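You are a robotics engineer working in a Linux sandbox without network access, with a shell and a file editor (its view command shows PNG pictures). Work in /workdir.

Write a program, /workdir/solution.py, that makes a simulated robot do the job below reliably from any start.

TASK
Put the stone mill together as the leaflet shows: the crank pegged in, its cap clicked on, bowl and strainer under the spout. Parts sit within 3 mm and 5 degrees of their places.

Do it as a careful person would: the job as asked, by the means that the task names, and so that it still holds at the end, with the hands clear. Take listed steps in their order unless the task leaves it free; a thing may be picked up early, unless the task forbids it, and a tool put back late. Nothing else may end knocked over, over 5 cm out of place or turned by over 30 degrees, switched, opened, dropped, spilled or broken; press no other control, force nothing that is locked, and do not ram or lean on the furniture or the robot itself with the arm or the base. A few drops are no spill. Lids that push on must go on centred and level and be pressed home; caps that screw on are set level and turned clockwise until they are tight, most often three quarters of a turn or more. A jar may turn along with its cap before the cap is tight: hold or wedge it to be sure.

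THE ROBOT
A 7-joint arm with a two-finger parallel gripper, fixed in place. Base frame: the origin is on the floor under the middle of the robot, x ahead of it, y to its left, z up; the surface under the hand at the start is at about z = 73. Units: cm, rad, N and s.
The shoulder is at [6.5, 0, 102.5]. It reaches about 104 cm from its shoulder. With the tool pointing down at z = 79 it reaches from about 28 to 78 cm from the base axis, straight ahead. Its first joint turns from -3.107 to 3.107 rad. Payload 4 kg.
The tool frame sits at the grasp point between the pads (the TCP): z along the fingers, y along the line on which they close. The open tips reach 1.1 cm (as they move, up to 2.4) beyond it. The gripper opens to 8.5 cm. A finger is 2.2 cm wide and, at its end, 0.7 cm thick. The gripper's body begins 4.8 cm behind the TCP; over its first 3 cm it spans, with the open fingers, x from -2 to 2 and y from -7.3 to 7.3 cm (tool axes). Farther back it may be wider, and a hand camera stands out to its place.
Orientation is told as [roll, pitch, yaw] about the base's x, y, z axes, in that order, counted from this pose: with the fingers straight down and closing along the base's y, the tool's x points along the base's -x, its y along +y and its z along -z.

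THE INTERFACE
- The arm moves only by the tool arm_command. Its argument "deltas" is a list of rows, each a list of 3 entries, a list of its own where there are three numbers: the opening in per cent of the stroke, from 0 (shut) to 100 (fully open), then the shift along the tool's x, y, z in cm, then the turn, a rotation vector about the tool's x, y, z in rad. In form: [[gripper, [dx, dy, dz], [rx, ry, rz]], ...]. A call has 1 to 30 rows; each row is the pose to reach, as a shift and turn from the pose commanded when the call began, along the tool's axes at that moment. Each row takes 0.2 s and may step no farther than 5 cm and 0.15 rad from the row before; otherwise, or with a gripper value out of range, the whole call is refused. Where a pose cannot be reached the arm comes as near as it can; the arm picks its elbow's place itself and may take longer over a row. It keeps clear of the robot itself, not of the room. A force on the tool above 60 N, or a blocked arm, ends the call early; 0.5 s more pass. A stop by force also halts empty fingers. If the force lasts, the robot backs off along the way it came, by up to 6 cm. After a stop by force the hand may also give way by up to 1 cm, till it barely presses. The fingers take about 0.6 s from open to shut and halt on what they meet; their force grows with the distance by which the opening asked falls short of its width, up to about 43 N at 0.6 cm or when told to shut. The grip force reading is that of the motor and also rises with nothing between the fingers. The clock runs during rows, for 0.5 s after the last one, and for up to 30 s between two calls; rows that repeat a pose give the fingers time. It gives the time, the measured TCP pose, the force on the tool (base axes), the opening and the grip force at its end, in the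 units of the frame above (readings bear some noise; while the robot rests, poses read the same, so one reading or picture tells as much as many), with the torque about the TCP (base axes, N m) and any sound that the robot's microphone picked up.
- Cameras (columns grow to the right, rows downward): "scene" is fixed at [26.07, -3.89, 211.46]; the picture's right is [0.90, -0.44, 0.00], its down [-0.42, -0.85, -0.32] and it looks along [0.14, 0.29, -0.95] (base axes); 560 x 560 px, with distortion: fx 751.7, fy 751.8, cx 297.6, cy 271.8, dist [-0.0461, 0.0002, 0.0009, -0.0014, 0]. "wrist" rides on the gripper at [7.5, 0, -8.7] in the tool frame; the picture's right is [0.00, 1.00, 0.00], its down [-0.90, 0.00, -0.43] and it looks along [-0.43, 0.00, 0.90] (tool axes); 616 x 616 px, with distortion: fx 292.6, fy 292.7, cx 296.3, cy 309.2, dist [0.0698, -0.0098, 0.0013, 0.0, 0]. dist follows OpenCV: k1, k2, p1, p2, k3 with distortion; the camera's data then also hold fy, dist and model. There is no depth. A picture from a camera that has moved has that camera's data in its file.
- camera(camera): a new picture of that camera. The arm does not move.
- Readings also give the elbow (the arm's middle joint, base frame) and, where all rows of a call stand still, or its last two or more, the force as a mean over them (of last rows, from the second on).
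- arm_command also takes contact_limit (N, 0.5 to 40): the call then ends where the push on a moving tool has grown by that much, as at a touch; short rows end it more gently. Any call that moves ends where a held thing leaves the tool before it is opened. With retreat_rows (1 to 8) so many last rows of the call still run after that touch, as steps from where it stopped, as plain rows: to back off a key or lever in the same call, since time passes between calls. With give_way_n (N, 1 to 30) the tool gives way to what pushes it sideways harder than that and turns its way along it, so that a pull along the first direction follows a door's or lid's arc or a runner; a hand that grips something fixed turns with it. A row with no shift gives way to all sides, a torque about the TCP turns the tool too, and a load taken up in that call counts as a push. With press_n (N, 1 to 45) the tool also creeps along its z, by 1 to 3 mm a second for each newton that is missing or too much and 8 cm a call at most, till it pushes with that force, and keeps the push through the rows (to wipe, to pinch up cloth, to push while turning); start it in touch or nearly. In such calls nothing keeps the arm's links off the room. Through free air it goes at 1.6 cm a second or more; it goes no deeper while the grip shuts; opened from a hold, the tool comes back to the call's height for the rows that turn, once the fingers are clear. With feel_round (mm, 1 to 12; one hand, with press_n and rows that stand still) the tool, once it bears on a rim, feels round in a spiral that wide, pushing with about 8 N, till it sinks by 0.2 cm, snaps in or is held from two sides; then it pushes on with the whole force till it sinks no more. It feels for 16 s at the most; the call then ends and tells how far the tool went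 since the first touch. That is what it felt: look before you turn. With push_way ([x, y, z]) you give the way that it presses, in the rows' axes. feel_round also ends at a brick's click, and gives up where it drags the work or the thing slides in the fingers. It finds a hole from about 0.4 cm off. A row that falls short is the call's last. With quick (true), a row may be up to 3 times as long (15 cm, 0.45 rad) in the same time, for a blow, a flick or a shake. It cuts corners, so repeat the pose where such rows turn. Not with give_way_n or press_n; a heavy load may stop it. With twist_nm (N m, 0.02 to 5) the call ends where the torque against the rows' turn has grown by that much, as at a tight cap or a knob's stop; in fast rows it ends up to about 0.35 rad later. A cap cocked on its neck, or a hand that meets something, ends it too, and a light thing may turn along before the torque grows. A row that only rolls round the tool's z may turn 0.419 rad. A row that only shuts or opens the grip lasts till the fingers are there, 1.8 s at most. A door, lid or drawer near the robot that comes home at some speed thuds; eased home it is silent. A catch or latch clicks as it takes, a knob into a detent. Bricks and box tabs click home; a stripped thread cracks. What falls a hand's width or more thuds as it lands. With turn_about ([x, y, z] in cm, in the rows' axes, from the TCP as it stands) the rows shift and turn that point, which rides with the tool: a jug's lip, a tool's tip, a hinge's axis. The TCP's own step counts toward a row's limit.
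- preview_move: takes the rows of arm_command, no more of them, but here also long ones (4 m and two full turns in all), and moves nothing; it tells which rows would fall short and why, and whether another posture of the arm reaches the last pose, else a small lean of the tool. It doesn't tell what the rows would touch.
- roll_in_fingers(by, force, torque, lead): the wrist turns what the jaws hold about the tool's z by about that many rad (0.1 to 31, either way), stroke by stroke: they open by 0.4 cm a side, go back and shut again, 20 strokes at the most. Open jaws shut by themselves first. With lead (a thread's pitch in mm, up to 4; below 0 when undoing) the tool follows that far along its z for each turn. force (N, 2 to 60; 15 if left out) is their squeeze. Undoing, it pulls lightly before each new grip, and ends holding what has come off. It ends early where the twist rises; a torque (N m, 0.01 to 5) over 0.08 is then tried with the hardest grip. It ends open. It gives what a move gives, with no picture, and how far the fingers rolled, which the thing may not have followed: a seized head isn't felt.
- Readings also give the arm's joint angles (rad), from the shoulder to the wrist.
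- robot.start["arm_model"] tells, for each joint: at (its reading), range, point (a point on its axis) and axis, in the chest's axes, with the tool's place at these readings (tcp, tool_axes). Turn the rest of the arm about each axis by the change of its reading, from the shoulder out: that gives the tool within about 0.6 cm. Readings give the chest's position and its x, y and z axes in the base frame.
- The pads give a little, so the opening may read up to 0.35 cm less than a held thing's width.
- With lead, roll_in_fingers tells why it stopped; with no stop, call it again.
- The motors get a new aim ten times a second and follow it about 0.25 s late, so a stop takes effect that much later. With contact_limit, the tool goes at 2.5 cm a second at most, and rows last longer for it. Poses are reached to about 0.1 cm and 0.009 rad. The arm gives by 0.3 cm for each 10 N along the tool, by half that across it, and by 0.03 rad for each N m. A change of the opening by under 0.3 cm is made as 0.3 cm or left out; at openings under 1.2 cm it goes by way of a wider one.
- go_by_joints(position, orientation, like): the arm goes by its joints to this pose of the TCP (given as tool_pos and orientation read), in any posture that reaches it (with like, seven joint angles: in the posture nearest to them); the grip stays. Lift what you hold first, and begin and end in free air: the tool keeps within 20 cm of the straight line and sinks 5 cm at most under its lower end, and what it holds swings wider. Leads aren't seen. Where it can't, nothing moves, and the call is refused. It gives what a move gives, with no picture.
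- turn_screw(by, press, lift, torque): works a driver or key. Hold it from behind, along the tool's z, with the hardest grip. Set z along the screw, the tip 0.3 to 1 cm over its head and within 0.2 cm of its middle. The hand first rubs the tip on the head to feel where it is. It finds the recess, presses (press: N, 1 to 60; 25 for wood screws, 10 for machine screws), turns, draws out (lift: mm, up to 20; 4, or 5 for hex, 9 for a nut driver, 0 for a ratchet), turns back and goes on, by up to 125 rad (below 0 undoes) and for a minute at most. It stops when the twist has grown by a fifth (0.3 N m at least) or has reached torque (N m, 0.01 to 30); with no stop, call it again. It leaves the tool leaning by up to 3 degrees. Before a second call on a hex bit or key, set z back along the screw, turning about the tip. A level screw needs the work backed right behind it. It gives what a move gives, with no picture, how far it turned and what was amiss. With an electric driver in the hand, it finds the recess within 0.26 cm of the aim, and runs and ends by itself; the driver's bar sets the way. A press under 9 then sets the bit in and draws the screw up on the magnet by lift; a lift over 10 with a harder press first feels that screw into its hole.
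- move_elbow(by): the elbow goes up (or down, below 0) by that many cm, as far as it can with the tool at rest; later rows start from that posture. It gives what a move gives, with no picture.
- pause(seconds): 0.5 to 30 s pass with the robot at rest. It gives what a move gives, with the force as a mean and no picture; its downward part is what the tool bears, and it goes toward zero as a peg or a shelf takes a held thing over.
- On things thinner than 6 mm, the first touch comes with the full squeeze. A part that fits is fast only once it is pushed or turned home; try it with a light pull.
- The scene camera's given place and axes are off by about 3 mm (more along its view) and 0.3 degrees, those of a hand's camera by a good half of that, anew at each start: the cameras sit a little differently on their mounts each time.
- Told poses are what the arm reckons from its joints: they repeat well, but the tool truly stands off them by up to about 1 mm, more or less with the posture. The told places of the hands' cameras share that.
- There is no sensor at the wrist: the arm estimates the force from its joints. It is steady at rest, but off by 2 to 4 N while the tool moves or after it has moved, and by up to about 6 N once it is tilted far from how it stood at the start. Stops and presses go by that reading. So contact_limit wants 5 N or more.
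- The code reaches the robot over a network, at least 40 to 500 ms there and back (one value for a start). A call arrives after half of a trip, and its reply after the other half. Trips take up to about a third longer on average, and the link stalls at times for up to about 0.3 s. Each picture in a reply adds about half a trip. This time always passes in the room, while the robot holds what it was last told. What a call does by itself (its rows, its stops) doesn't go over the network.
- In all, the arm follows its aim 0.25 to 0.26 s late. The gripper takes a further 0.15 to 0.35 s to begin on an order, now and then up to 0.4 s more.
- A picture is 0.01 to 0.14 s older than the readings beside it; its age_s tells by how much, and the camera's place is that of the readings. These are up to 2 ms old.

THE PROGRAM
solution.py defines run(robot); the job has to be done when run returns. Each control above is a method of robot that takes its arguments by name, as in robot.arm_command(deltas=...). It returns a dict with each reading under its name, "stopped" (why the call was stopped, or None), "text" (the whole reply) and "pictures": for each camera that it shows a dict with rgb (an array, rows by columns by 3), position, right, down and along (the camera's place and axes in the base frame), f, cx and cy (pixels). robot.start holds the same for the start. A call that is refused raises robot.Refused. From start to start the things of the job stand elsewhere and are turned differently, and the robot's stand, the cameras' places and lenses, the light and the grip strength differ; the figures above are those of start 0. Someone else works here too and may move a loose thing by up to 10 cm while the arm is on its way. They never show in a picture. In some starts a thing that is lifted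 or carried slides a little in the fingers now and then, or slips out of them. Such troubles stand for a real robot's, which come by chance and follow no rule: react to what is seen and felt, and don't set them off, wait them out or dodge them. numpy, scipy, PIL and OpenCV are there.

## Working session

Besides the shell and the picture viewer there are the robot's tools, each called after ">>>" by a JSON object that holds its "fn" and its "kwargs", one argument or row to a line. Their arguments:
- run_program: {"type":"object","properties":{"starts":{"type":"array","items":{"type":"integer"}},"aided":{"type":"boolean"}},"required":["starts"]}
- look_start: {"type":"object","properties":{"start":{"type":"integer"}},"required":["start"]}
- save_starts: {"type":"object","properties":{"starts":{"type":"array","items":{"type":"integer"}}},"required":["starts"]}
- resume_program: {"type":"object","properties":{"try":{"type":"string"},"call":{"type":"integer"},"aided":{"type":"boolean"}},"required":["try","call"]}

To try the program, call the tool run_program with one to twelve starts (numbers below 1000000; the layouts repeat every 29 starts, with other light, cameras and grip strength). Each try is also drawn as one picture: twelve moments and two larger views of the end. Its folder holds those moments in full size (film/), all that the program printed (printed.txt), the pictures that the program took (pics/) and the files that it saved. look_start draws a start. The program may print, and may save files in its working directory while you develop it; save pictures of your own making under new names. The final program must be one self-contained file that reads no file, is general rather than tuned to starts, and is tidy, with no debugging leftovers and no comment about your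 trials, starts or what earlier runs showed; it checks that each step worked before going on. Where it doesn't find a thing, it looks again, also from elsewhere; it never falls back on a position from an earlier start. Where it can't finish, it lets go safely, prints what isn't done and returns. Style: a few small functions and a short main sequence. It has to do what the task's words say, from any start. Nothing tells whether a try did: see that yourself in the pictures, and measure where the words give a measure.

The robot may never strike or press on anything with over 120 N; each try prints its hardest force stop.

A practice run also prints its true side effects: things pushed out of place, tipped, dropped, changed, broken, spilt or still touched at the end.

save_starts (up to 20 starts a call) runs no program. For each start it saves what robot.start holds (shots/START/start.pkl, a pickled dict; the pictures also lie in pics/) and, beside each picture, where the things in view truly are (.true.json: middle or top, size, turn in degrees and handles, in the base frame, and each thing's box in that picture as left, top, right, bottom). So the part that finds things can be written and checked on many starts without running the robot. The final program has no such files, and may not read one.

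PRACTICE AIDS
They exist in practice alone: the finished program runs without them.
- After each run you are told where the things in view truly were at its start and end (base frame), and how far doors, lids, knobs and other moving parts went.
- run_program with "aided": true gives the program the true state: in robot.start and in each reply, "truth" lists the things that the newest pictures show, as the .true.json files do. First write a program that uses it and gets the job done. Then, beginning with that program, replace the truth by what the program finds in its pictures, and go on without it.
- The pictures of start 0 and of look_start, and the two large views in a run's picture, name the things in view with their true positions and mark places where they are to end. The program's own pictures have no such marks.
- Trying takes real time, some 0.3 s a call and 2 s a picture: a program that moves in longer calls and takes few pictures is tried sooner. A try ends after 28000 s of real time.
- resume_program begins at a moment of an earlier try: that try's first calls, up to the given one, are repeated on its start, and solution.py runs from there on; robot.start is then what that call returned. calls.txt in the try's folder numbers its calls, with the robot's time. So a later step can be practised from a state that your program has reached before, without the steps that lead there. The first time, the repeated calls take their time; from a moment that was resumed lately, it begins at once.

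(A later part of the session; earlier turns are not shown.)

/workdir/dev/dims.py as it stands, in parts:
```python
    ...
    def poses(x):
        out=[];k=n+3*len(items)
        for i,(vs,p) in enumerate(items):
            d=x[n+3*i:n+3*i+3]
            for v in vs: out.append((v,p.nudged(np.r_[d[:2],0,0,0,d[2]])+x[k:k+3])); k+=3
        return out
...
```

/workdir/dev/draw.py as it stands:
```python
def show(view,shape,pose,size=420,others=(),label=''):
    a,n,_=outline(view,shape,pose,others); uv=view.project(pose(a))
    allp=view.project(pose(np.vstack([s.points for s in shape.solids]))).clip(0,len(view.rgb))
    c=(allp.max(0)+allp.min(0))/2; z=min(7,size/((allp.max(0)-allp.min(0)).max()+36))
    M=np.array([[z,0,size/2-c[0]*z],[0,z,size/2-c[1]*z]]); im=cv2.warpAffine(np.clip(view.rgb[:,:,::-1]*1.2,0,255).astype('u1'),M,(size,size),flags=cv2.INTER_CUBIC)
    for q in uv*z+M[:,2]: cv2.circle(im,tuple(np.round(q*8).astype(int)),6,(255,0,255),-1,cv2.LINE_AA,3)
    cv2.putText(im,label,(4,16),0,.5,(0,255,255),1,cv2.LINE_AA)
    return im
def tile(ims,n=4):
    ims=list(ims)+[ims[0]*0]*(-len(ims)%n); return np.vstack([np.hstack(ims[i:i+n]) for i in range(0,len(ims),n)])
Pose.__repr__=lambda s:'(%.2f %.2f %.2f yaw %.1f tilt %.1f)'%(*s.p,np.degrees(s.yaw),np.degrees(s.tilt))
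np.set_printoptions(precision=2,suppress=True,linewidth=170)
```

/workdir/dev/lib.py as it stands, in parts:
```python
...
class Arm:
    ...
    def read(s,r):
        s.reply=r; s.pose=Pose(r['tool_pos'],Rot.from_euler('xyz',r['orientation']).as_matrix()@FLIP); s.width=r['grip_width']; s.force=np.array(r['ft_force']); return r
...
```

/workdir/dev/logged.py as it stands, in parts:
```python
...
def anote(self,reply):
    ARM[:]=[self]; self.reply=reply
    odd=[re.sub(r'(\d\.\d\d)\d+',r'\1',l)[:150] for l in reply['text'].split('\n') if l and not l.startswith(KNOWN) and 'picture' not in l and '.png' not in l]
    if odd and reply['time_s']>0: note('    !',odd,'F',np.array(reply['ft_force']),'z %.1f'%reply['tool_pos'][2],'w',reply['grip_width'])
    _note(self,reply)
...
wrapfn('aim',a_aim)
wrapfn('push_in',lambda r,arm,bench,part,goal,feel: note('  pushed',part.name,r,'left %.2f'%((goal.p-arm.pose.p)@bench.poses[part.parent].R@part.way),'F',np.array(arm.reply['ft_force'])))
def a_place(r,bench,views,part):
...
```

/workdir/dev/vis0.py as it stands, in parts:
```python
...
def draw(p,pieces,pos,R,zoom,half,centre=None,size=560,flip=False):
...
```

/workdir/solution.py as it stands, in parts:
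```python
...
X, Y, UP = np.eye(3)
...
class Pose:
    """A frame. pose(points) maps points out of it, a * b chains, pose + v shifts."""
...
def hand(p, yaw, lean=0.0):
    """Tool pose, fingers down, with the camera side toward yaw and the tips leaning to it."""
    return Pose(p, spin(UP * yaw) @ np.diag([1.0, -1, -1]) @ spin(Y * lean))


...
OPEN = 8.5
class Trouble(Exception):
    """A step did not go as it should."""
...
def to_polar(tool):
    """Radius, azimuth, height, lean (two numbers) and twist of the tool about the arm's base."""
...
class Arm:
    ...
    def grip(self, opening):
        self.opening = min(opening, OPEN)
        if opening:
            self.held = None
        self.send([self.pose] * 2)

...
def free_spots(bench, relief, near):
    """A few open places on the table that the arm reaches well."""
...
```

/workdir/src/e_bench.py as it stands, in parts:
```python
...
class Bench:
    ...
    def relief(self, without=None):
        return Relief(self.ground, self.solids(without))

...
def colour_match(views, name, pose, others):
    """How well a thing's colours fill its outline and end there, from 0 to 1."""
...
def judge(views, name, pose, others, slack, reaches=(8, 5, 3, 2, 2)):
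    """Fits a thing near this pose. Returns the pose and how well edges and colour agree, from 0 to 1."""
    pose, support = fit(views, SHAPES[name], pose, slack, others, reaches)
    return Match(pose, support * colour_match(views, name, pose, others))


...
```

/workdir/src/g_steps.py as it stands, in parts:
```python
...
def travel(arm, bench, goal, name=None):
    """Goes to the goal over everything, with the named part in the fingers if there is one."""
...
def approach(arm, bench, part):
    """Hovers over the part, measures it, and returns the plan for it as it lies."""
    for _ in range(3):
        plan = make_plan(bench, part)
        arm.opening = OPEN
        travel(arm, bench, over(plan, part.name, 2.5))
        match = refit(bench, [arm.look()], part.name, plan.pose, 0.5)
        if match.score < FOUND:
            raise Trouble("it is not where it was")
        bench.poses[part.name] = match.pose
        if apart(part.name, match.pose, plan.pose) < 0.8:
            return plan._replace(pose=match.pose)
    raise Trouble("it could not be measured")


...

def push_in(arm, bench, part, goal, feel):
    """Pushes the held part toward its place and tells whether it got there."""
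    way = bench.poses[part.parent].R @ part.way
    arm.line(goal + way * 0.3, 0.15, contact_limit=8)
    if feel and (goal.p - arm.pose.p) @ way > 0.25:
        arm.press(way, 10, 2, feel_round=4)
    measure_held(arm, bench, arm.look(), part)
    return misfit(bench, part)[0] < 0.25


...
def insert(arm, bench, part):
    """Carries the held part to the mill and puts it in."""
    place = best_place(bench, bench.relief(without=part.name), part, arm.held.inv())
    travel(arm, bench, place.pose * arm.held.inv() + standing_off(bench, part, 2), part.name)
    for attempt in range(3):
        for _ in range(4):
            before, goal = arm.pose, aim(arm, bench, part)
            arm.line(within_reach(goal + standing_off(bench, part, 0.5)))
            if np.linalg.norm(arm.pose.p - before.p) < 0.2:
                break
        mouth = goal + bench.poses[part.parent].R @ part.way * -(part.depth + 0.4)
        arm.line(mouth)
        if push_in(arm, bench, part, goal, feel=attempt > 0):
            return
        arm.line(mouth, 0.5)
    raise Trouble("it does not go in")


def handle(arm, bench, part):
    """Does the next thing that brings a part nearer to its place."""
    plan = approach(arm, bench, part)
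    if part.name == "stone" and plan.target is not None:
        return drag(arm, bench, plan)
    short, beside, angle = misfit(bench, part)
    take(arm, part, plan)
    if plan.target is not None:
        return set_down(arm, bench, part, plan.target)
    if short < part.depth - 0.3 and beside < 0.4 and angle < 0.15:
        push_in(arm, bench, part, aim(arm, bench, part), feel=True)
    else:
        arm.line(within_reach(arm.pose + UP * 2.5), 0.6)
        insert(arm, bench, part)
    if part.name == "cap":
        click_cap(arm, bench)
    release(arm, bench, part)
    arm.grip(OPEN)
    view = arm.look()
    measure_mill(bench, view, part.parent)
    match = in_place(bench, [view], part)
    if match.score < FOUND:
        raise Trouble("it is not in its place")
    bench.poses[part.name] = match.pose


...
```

>>> {"fn": "run_program", "kwargs": {
  "starts": [30],
  "aided": true
}}

```text
start 30: the program ran to its end; ended at 310 s after 140 calls; force stops 0; side effects: none; picture: runs/012_start30/film.png
truly, at the start (base frame, cm): mill bed middle [49.0, 47.7, 78.9], turned -52.0 degrees; bronze bush middle [33.2, 38.7, 74.1], turned -51.0 degrees; pivot pin middle [18.2, 51.5, 75.6], turned -45.0 degrees; upper millstone middle [32.5, 69.6, 75.7], turned 122.0 degrees; crank arm middle [33.8, 27.4, 74.0], turned -81.0 degrees; locking peg middle [23.4, 58.0, 75.1], turned 165.0 degrees; crank spindle middle [24.2, 45.5, 77.7], turned -45.0 degrees; crank grip middle [54.3, 23.1, 75.5], turned 59.0 degrees; bean hopper middle [13.8, 53.6, 75.5], turned 120.0 degrees; soy milk bowl middle [68.8, 31.3, 75.1], turned -83.0 degrees; strainer middle [51.8, 11.5, 74.4], turned 132.0 degrees; spindle cap middle [48.3, 21.2, 73.7], turned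 -135.0 degrees; peg block middle [23.2, 46.5, 74.2], turned -45.0 degrees
truly, at the end (base frame, cm): mill bed middle [49.0, 47.7, 78.9], turned -52.0 degrees; bronze bush middle [45.6, 52.1, 84.5], turned -94.0 degrees; pivot pin middle [18.2, 51.5, 75.6], turned -45.0 degrees; upper millstone middle [32.5, 69.6, 75.7], turned 122.0 degrees; crank arm middle [33.8, 27.4, 74.0], turned -81.0 degrees; locking peg middle [23.4, 58.0, 75.1], turned 165.0 degrees; crank spindle middle [24.2, 45.5, 77.7], turned -45.0 degrees; crank grip middle [54.3, 23.1, 75.5], turned 59.0 degrees; bean hopper middle [13.8, 53.6, 75.5], turned 120.0 degrees; soy milk bowl middle [68.8, 31.3, 75.1], turned -83.0 degrees; strainer middle [51.8, 11.5, 74.4], turned 132.0 degrees; spindle cap middle [48.3, 21.2, 73.7], turned -135.0 degrees; peg block middle [23.2, 46.5, 74.2], turned -45.0 degrees; red cake box lid flap middle [12.0, 56.7, 73.2], turned to -0.0 degrees (shut 90.0, open 0.0); red cake box lid middle [6.4, 64.5, 73.2], turned to 0.0 degrees (shut 90.0, open 0.0); red cake box left lid wing middle [13.9, 69.6, 73.2], turned to 0.0 degrees (shut 90.0, open 0.0)
truly, parts that move: red cake box lid flap turns from 90 (shut) to 0 (open) degrees: -0 at the start, -0 to -0 on the way, -0 at the end; red cake box right lid wing turns from 90 (shut) to 0 (open) degrees: 0 at the start, 0 to 0 on the way, 0 at the end; red cake box left lid wing turns from 90 (shut) to 0 (open) degrees: 0 at the start, 0 to 0 on the way, 0 at the end; red cake box lid turns from 90 (shut) to 0 (open) degrees: 0 at the start, 0 to 0 on the way, 0 at the end
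97 pin: it is not where it was
120 pin: it is not where it was
144 pin: it is not where it was
167 pin: it is not where it was
190 pin: it is not where it was
213 pin: it is not where it was
236 pin: it is not where it was
259 pin: it is not where it was
282 pin: it is not where it was
305 pin: it is not where it was
310 Stopped, as the pin could not be put in its place. Not done: pin, stone, crank, peg, spindle, grip, cap, hopper, bowl, strainer.
```

```bash
cd /workdir && head -24 runs/012_start30/log.txt | cut -c1-220; tail -1 runs/012_start30/log.txt; python3 -c "
import cv2; im=cv2.imread('runs/012_start30/dbg0.png'); cv2.imwrite('pics/a.png',im[:440])"
```

```text
   24 detect hopper (13.09 54.48 73.41 yaw -43.6 tilt 25.4) 0.84 err [ 0.    0.2  -0.01] tilt 25
   24 detect pin (18.32 51.68 73.36 yaw -45.0 tilt 0.1) 0.53 err [ 0.12  0.18 -0.04] tilt 0
   24 plan bush 0.07 lean 0 target None q [ 0.93  0.31 -0.36  1.58  0.18  0.84 -0.15]
   49   hover bush (33.22 38.78 72.94 yaw 96.0 tilt 0.4) 0.87 moved 0.23 err [ 0.02  0.09 -0.06] tilt 0
   56   took bush w 2.00 short -0.00
   62   held bush s0.80 slid [-0.06  0.01 -0.06] [ 0.   0.2 -0. ] misfit [3.56 0.01 0.01] err [ 0.03  0.03 -0.05] tilt 1
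   62     mill bed s0.88 err [ 0.02  0.13 -0.03] tilt 0 yaw -0
   64   held bush s0.80 slid [ 0.01 -0.   -0.02] [0.1 0.4 0. ] misfit [1.96 0.07 0.01] err [0.02 0.08 0.04] tilt 1
   64     mill bed s0.91 err [ 0.05  0.13 -0.02] tilt 0 yaw -0
   70     ! ["stopped in row 9: the force on the tool changed by as much as was asked; the commanded pose now lies on the row's line, as far along as the tool got"] F [ 0.6 -1.2  1.3] z 88.5 w 2.00
   70   held bush s0.82 slid [-0.01 -0.    0.01] [ 0.1 -0.  -0. ] misfit [1.28 0.08 0.  ] err [ 0.04  0.02 -0.03] tilt 0
   70   pushed bush False left 1.29 F [ 0.6 -1.2  1.3]
   72   held bush s0.81 slid [-0.  0.  0.] [ 0.   0.1 -0. ] misfit [1.83 0.06 0.  ] err [0.08 0.03 0.02] tilt 1
   72     mill bed s0.87 err [ 0.06  0.13 -0.02] tilt 0 yaw -0
   78     ! ["stopped in row 8: the force on the tool changed by as much as was asked; the commanded pose now lies on the row's line, as far along as the tool got"] F [-1.3 -2.1  1.5] z 88.4 w 2.00
   85     ! ['the tool went since the first touch: [-0.07, -0.13, 0.02]', 'stopped in row 10: it sank and bears again, or is held from two sides; the commanded pose is now the measured one'] F [ 1.2 -0.3  1.5] z 87.2 w 2
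   85   held bush s0.75 slid [-0.    0.01  0.  ] [-0.   0.1 -0. ] misfit [0.05 0.06 0.04] err [ 0.1   0.09 -0.07] tilt 2
   85   pushed bush True left 0.05 F [ 1.2 -0.3  1.5]
   91   in_place bush 0.79 misfit [0.02 0.   0.  ] err [ 0.11  0.09 -0.01] tilt 0 bed s0.89 err [ 0.06  0.15 -0.03] tilt 0 yaw -0
   91 plan pin 0.47 lean 0 target None q [ 0.85  0.93 -0.2   0.8   0.16  1.4  -0.07]
   97   hover pin (18.20 51.48 73.35 yaw 152.8 tilt 0.1) 0.16 moved 0.23 err [ 0.01 -0.02 -0.05] tilt 0
   97 ## pin: it is not where it was
  114 detect pin (18.29 51.67 73.35 yaw -45.0 tilt 0.1) 0.80 err [ 0.09  0.17 -0.05] tilt 0
  114   in_place pin 0.00 misfit [-0.42  0.01  0.  ] err [27.5   0.67  9.58] tilt 0 
  310 cpu 43.34
```

View /workdir/pics/a.png

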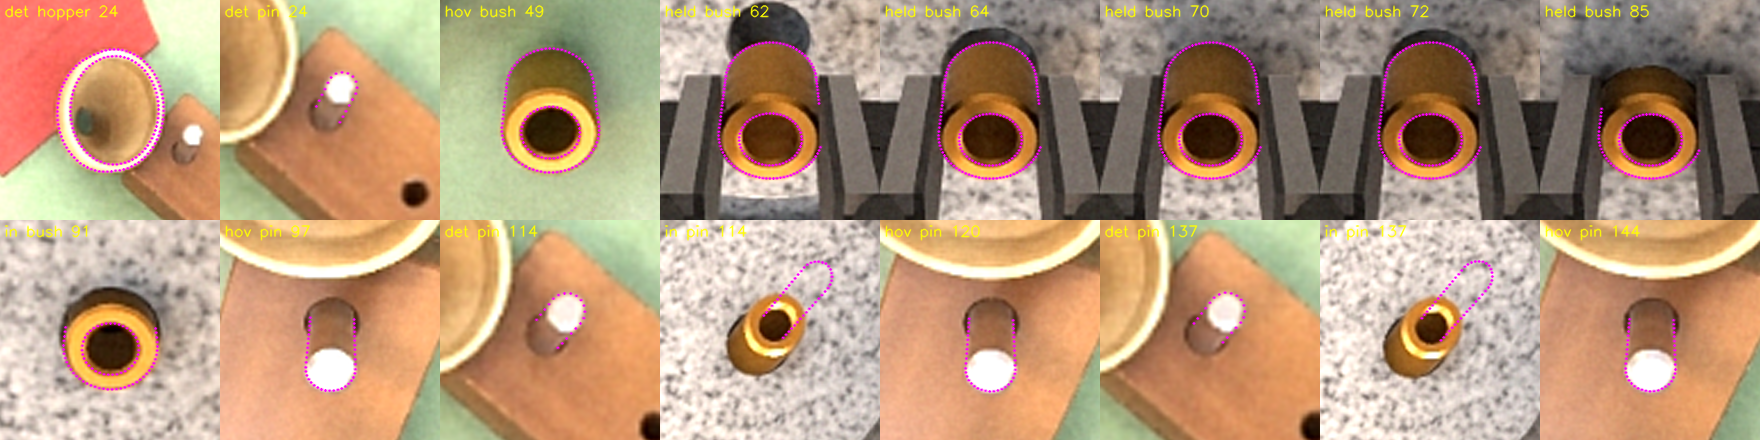

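```bash
cd /workdir && python3 - <<'E'
p='src/e_bench.py'; s=open(p).read()
s=s.replace("support * colour_match(views, name, pose, others))","support * max(colour_match(views, name, pose, others), 0.6 * (name == 'pin')))")
open(p,'w').write(s)
p='src/g_steps.py'; s=open(p).read()
s=s.replace("def push_in(arm, bench, part, goal, feel):","def push_in(arm, bench, part, goal):").replace("if feel and (goal.p","if (goal.p").replace(", feel=attempt > 0","").replace(", feel=True","").replace("for attempt in range(3):\n        for _ in range(4):","for _ in range(3):\n        for _ in range(4):")
open(p,'w').write(s)
p='dev/logged.py'; s=open(p).read()
s=s.replace("goal,feel:","goal:")
s=s.replace("    if odd and","    odd=[l.replace('the force on the tool changed by as much as was asked','contact').split('; the commanded')[0] for l in odd]\n    if odd and")
open(p,'w').write(s)
E
cat > dev/inject.py <<'E'
_insert=insert
def insert(arm,bench,part):
    if part.name in DROP:
        h,lean=DROP.pop(part.name); spot=free_spots(bench,bench.relief(without=part.name),arm.pose.p)[0]
        travel(arm,bench,hand(spot+UP*(h+4),to_polar(Pose(spot))[1]+(spot[0]*7%2-1),np.radians(lean)),part.name)
        arm.grip(OPEN); bench.poses[part.name]=Pose(spot)
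        raise Trouble('injected drop')
    _insert(arm,bench,part)
E
cat > dev/build.sh <<'E'
#!/bin/bash
cd /workdir; cat src/*.py dev/draw.py dev/logged.py > solution.py
if [ -n "$1" ]; then cat dev/inject.py >> solution.py; echo "$1" >> solution.py; fi
python3 -m py_compile solution.py
E
dev/build.sh
```

```text
(no output)
```

>>> {"fn": "run_program", "kwargs": {
  "starts": [30],
  "aided": true
}}

```text
start 30: the program ran to its end; ended at 883 s after 359 calls; force stops 0; side effects: none; picture: runs/013_start30/film.png
truly, at the start (base frame, cm): mill bed middle [49.0, 47.7, 78.9], turned -52.0 degrees; bronze bush middle [33.2, 38.7, 74.1], turned -51.0 degrees; pivot pin middle [18.2, 51.5, 75.6], turned -45.0 degrees; upper millstone middle [32.5, 69.6, 75.7], turned 122.0 degrees; crank arm middle [33.8, 27.4, 74.0], turned -81.0 degrees; locking peg middle [23.4, 58.0, 75.1], turned 165.0 degrees; crank spindle middle [24.2, 45.5, 77.7], turned -45.0 degrees; crank grip middle [54.3, 23.1, 75.5], turned 59.0 degrees; bean hopper middle [13.8, 53.6, 75.5], turned 120.0 degrees; soy milk bowl middle [68.8, 31.3, 75.1], turned -83.0 degrees; strainer middle [51.8, 11.5, 74.4], turned 132.0 degrees; spindle cap middle [48.3, 21.2, 73.7], turned -135.0 degrees; peg block middle [23.2, 46.5, 74.2], turned -45.0 degrees
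truly, at the end (base frame, cm): mill bed middle [49.0, 47.7, 78.9], turned -52.0 degrees; bronze bush middle [45.6, 52.1, 84.5], turned -82.0 degrees; pivot pin middle [45.6, 52.1, 85.6], turned -155.0 degrees; upper millstone middle [64.6, 15.7, 75.7], turned -66.0 degrees; crank arm middle [33.8, 27.4, 74.0], turned -81.0 degrees; locking peg middle [23.4, 58.0, 75.1], turned 165.0 degrees; crank spindle middle [24.2, 45.6, 77.7], turned -45.0 degrees; crank grip middle [54.3, 23.1, 75.5], turned 59.0 degrees; bean hopper middle [13.8, 53.6, 75.5], turned 120.0 degrees; soy milk bowl middle [68.8, 31.3, 75.1], turned -83.0 degrees; strainer middle [51.8, 11.5, 74.4], turned 132.0 degrees; spindle cap middle [48.3, 21.2, 73.7], turned -135.0 degrees; mill leaflet middle [71.2, 63.9, 86.3], turned -48.0 degrees
truly, parts that move: red cake box lid flap turns from 90 (shut) to 0 (open) degrees: -0 at the start, -0 to -0 on the way, -0 at the end; red cake box right lid wing turns from 90 (shut) to 0 (open) degrees: 0 at the start, 0 to 0 on the way, 0 at the end; red cake box left lid wing turns from 90 (shut) to 0 (open) degrees: 0 at the start, 0 to 0 on the way, 0 at the end; red cake box lid turns from 90 (shut) to 0 (open) degrees: 0 at the start, 0 to 0 on the way, 0 at the end; red cake box left back ear turns from 90 (shut) to 0 (open) degrees: 0 at the start, 0 to 0 on the way, 0 at the end
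154 stone: it slipped out of the fingers
223 stone: the fingers met something
344 stone: it does not go in
478 stone: it does not go in
610 stone: it does not go in
742 stone: it does not go in
837 stone: the mill has been moved
883 Stopped, as the stone could not be put in its place. Not done: stone, crank, peg, spindle, grip, cap, hopper, bowl, strainer.
```

```bash
cd /workdir && awk '$1>85 && $1<300' runs/013_start30/log.txt | cut -c1-170; awk '$1>825 && $1<838' runs/013_start30/log.txt | cut -c1-170; python3 -c "
import cv2; im=cv2.imread('runs/013_start30/dbg0.png'); cv2.imwrite('pics/a.png',im[220:880])"
```

```text
   91   took pin w 0.96 short 0.02
   99   held pin s0.49 slid [-0.08 -0.03 -0.01] [ 0. -1. -0.] misfit [4.27 0.06 0.02] err [0.05 0.11 0.04] tilt 0
   99     mill bed s0.88 err [ 0.07  0.13 -0.02] tilt 0 yaw -0 | bush s0.87 err [ 0.02  0.1  -0.02] tilt 0
  101   held pin s0.64 slid [0.01 0.01 0.01] [-0.   0.1 -0. ] misfit [2.72 0.05 0.01] err [ 0.04  0.05 -0.01] tilt 1
  101     mill bed s0.88 err [ 0.05  0.12 -0.02] tilt 0 yaw -0 | bush s0.95 err [ 0.02  0.09 -0.03] tilt 0
  110   held pin s0.55 slid [-0.01 -0.03  0.01] [ 0.  -0.1  0. ] misfit [0.02 0.09 0.  ] err [ 0.05  0.16 -0.01] tilt 1
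  110   pushed pin True left 0.03 F [-1.2 -1.6  6.1]
  116   in_place pin 0.50 misfit [-0.13  0.01  0.  ] err [ 0.05  0.15 -0.16] tilt 0 bed s0.90 err [ 0.06  0.17 -0.02] tilt 0 yaw -0 | bush s0.98 err [ 0.04  0.15 -0.04] t
  116 plan stone 1.31 lean 25 target [-1.53 -4.01 -0.  ] q [ 0.86  0.94 -0.17  0.74  0.14  1.44 -0.14]
  121   hover stone (32.57 69.77 72.99 yaw 121.5 tilt 0.3) 0.92 moved 0.17 err [0.07 0.16 0.01] tilt 0 yaw -0
  130 plan stone 0.65 lean 0 target None q [ 1.13  1.07 -0.17  1.06  0.24  0.59 -0.14]
  139   hover stone (31.25 66.30 73.02 yaw 121.0 tilt 0.2) 0.97 moved 0.65 err [ 0.05 -0.09  0.04] tilt 0 yaw 0
  146   took stone w 7.16 short 0.41
  154     ! ['stopped in row 25: the held thing left the tool'] F [-0.8 -1.1  1.9] z 96.0 w 2.75
  154 ## stone: it slipped out of the fingers
  170 detect stone (33.83 72.17 73.03 yaw -154.5 tilt 0.3) 0.53 err [0.13 0.25 0.05] tilt 180 yaw 146
  170   in_place stone 0.41 misfit [-0.13  0.01  0.01] err [ 11.99 -19.7   11.68] tilt 180 yaw -112 
  194 detect stone (33.83 72.16 73.03 yaw 58.9 tilt 0.2) 0.96 err [0.13 0.25 0.05] tilt 180 yaw -0
  194   in_place stone 0.39 misfit [-0.09  0.01  0.01] err [ 11.98 -19.69  11.72] tilt 180 yaw -112 
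  194 plan stone 1.56 lean 25 target [-2.46 -6.38 -0.  ] q [ 0.92  0.31 -0.37  1.58  0.18  0.84 -0.15]
  202   hover stone (33.76 72.04 72.98 yaw 58.4 tilt 0.1) 0.93 moved 0.20 err [ 0.06  0.13 -0.  ] tilt 180 yaw -1
  213 plan stone 0.21 lean 0 target None q [ 1.11  1.08 -0.22  1.05  0.32  0.61 -0.2 ]
  218   hover stone (31.52 65.96 72.91 yaw 61.2 tilt 0.1) 0.36 moved 0.63 err [ 0.01 -0.34 -0.07] tilt 180 yaw 2
  222     ! ['stopped in row 7: contact'] F [ 0.1  0.9 -0.4] z 78.5 w 8.47
  223 ## stone: the fingers met something
  239 detect stone (31.54 66.28 73.01 yaw 58.9 tilt 0.3) 0.96 err [0.04 0.17 0.03] tilt 180 yaw -0
  239   in_place stone 0.37 misfit [-0.11  0.02  0.01] err [ 14.19 -13.92  11.7 ] tilt 180 yaw -112 
  239 plan stone 0.21 lean 0 target None q [ 1.1   0.43 -0.3   1.64  0.23  0.67 -0.19]
  247   hover stone (31.46 66.07 73.09 yaw 59.5 tilt 0.1) 0.94 moved 0.29 err [-0.04 -0.03  0.11] tilt 180 yaw 0
  255   took stone w 7.16 short 0.50
  264   held stone s0.88 slid [0.02 0.01 0.55] [ 0.5 -0.8 -0.2] misfit [4.25 0.03 0.  ] err [0.08 0.11 0.16] tilt 179 yaw 1
  264     mill bed s0.87 err [ 0.06  0.15 -0.01] tilt 0 yaw -0
  267   held stone s0.90 slid [-0.    0.    0.01] [0.1 0.  0.1] misfit [3.53 0.04 0.01] err [0.06 0.05 0.14] tilt 179 yaw 1
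  267     mill bed s0.85 err [ 0.08  0.15 -0.03] tilt 0 yaw -0
  272     ! ['stopped in row 6: contact'] F [-0.6 -0.2 -3.7] z 93.1 w 7.16
  289     ! ['the tool went since the first touch: [-0.1, 0.0, -0.01]'] F [ 0.5 -1.4  1.6] z 93.0 w 7.16
  289   held stone s0.87 slid [ 0.  0. -0.] [ 0.1  0.1 -0.1] misfit [3.12 0.17 0.01] err [0.03 0.14 0.11] tilt 179 yaw 1
  289   pushed stone False left 3.10 F [ 0.5 -1.4  1.6]
  291   held stone s0.87 slid [-0.  0.  0.] [-0.  -0.1 -0.1] misfit [3.14 0.02 0.  ] err [0.08 0.08 0.14] tilt 179 yaw 1
  291     mill bed s0.84 err [ 0.09  0.14 -0.01] tilt 0 yaw -0
  293   held stone s0.86 slid [-0. -0.  0.] [ 0. -0. -0.] misfit [3.45 0.01 0.01] err [0.1  0.08 0.15] tilt 179 yaw 1
  293     mill bed s0.85 err [ 0.1   0.15 -0.02] tilt 0 yaw -0
  298     ! ['stopped in row 7: contact'] F [ 1.  -0.2 -3.8] z 93.1 w 7.16
  837 detect bed (45.79 52.34 73.04 yaw -52.4 tilt 0.1) 0.79 err [0.15 0.27 0.03] tilt 0 yaw -0
  837 ## stone: the mill has been moved
```

View /workdir/pics/a.png

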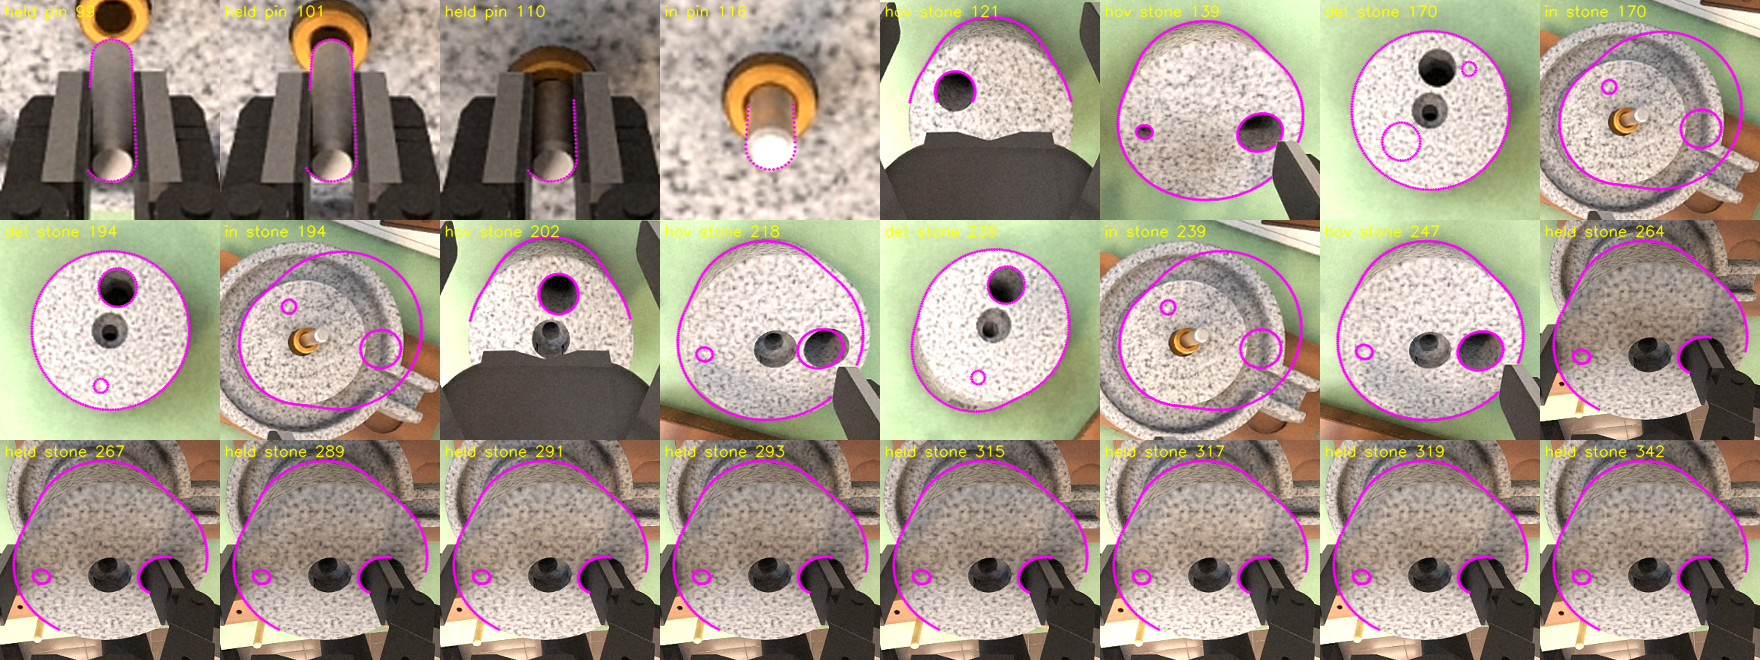

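```bash
cd /workdir && ls && wc -l src/*.py dev/*.py && cat dev/build.sh
```

```text
__pycache__
dev
pics
runs
shots
solution.py
src
start0
   148 src/a_geometry.py
   128 src/b_things.py
   172 src/c_vision.py
   129 src/d_arm.py
   278 src/e_bench.py
   168 src/f_plan.py
   354 src/g_steps.py
  1386 dev/_all.py
    39 dev/aided.py
    29 dev/base0.py
    17 dev/cam.py
    13 dev/crop.py
    15 dev/data.py
    61 dev/dims.py
    11 dev/dims2.py
    12 dev/draw.py
     5 dev/env.py
     8 dev/inject.py
   146 dev/lib.py
    72 dev/logged.py
    12 dev/m1.py
    10 dev/m2.py
     9 dev/mont.py
    22 dev/ov.py
    11 dev/ov2.py
    10 dev/t1.py
    16 dev/t10.py
    31 dev/t2.py
    37 dev/t3.py
    19 dev/t4.py
    14 dev/t5.py
    12 dev/t6.py
    27 dev/t7.py
    19 dev/t8.py
     9 dev/t9.py
     8 dev/truth.py
    20 dev/vis0.py
  3477 total
#!/bin/bash
cd /workdir; cat src/*.py dev/draw.py dev/logged.py > solution.py
if [ -n "$1" ]; then cat dev/inject.py >> solution.py; echo "$1" >> solution.py; fi
python3 -m py_compile solution.py
```

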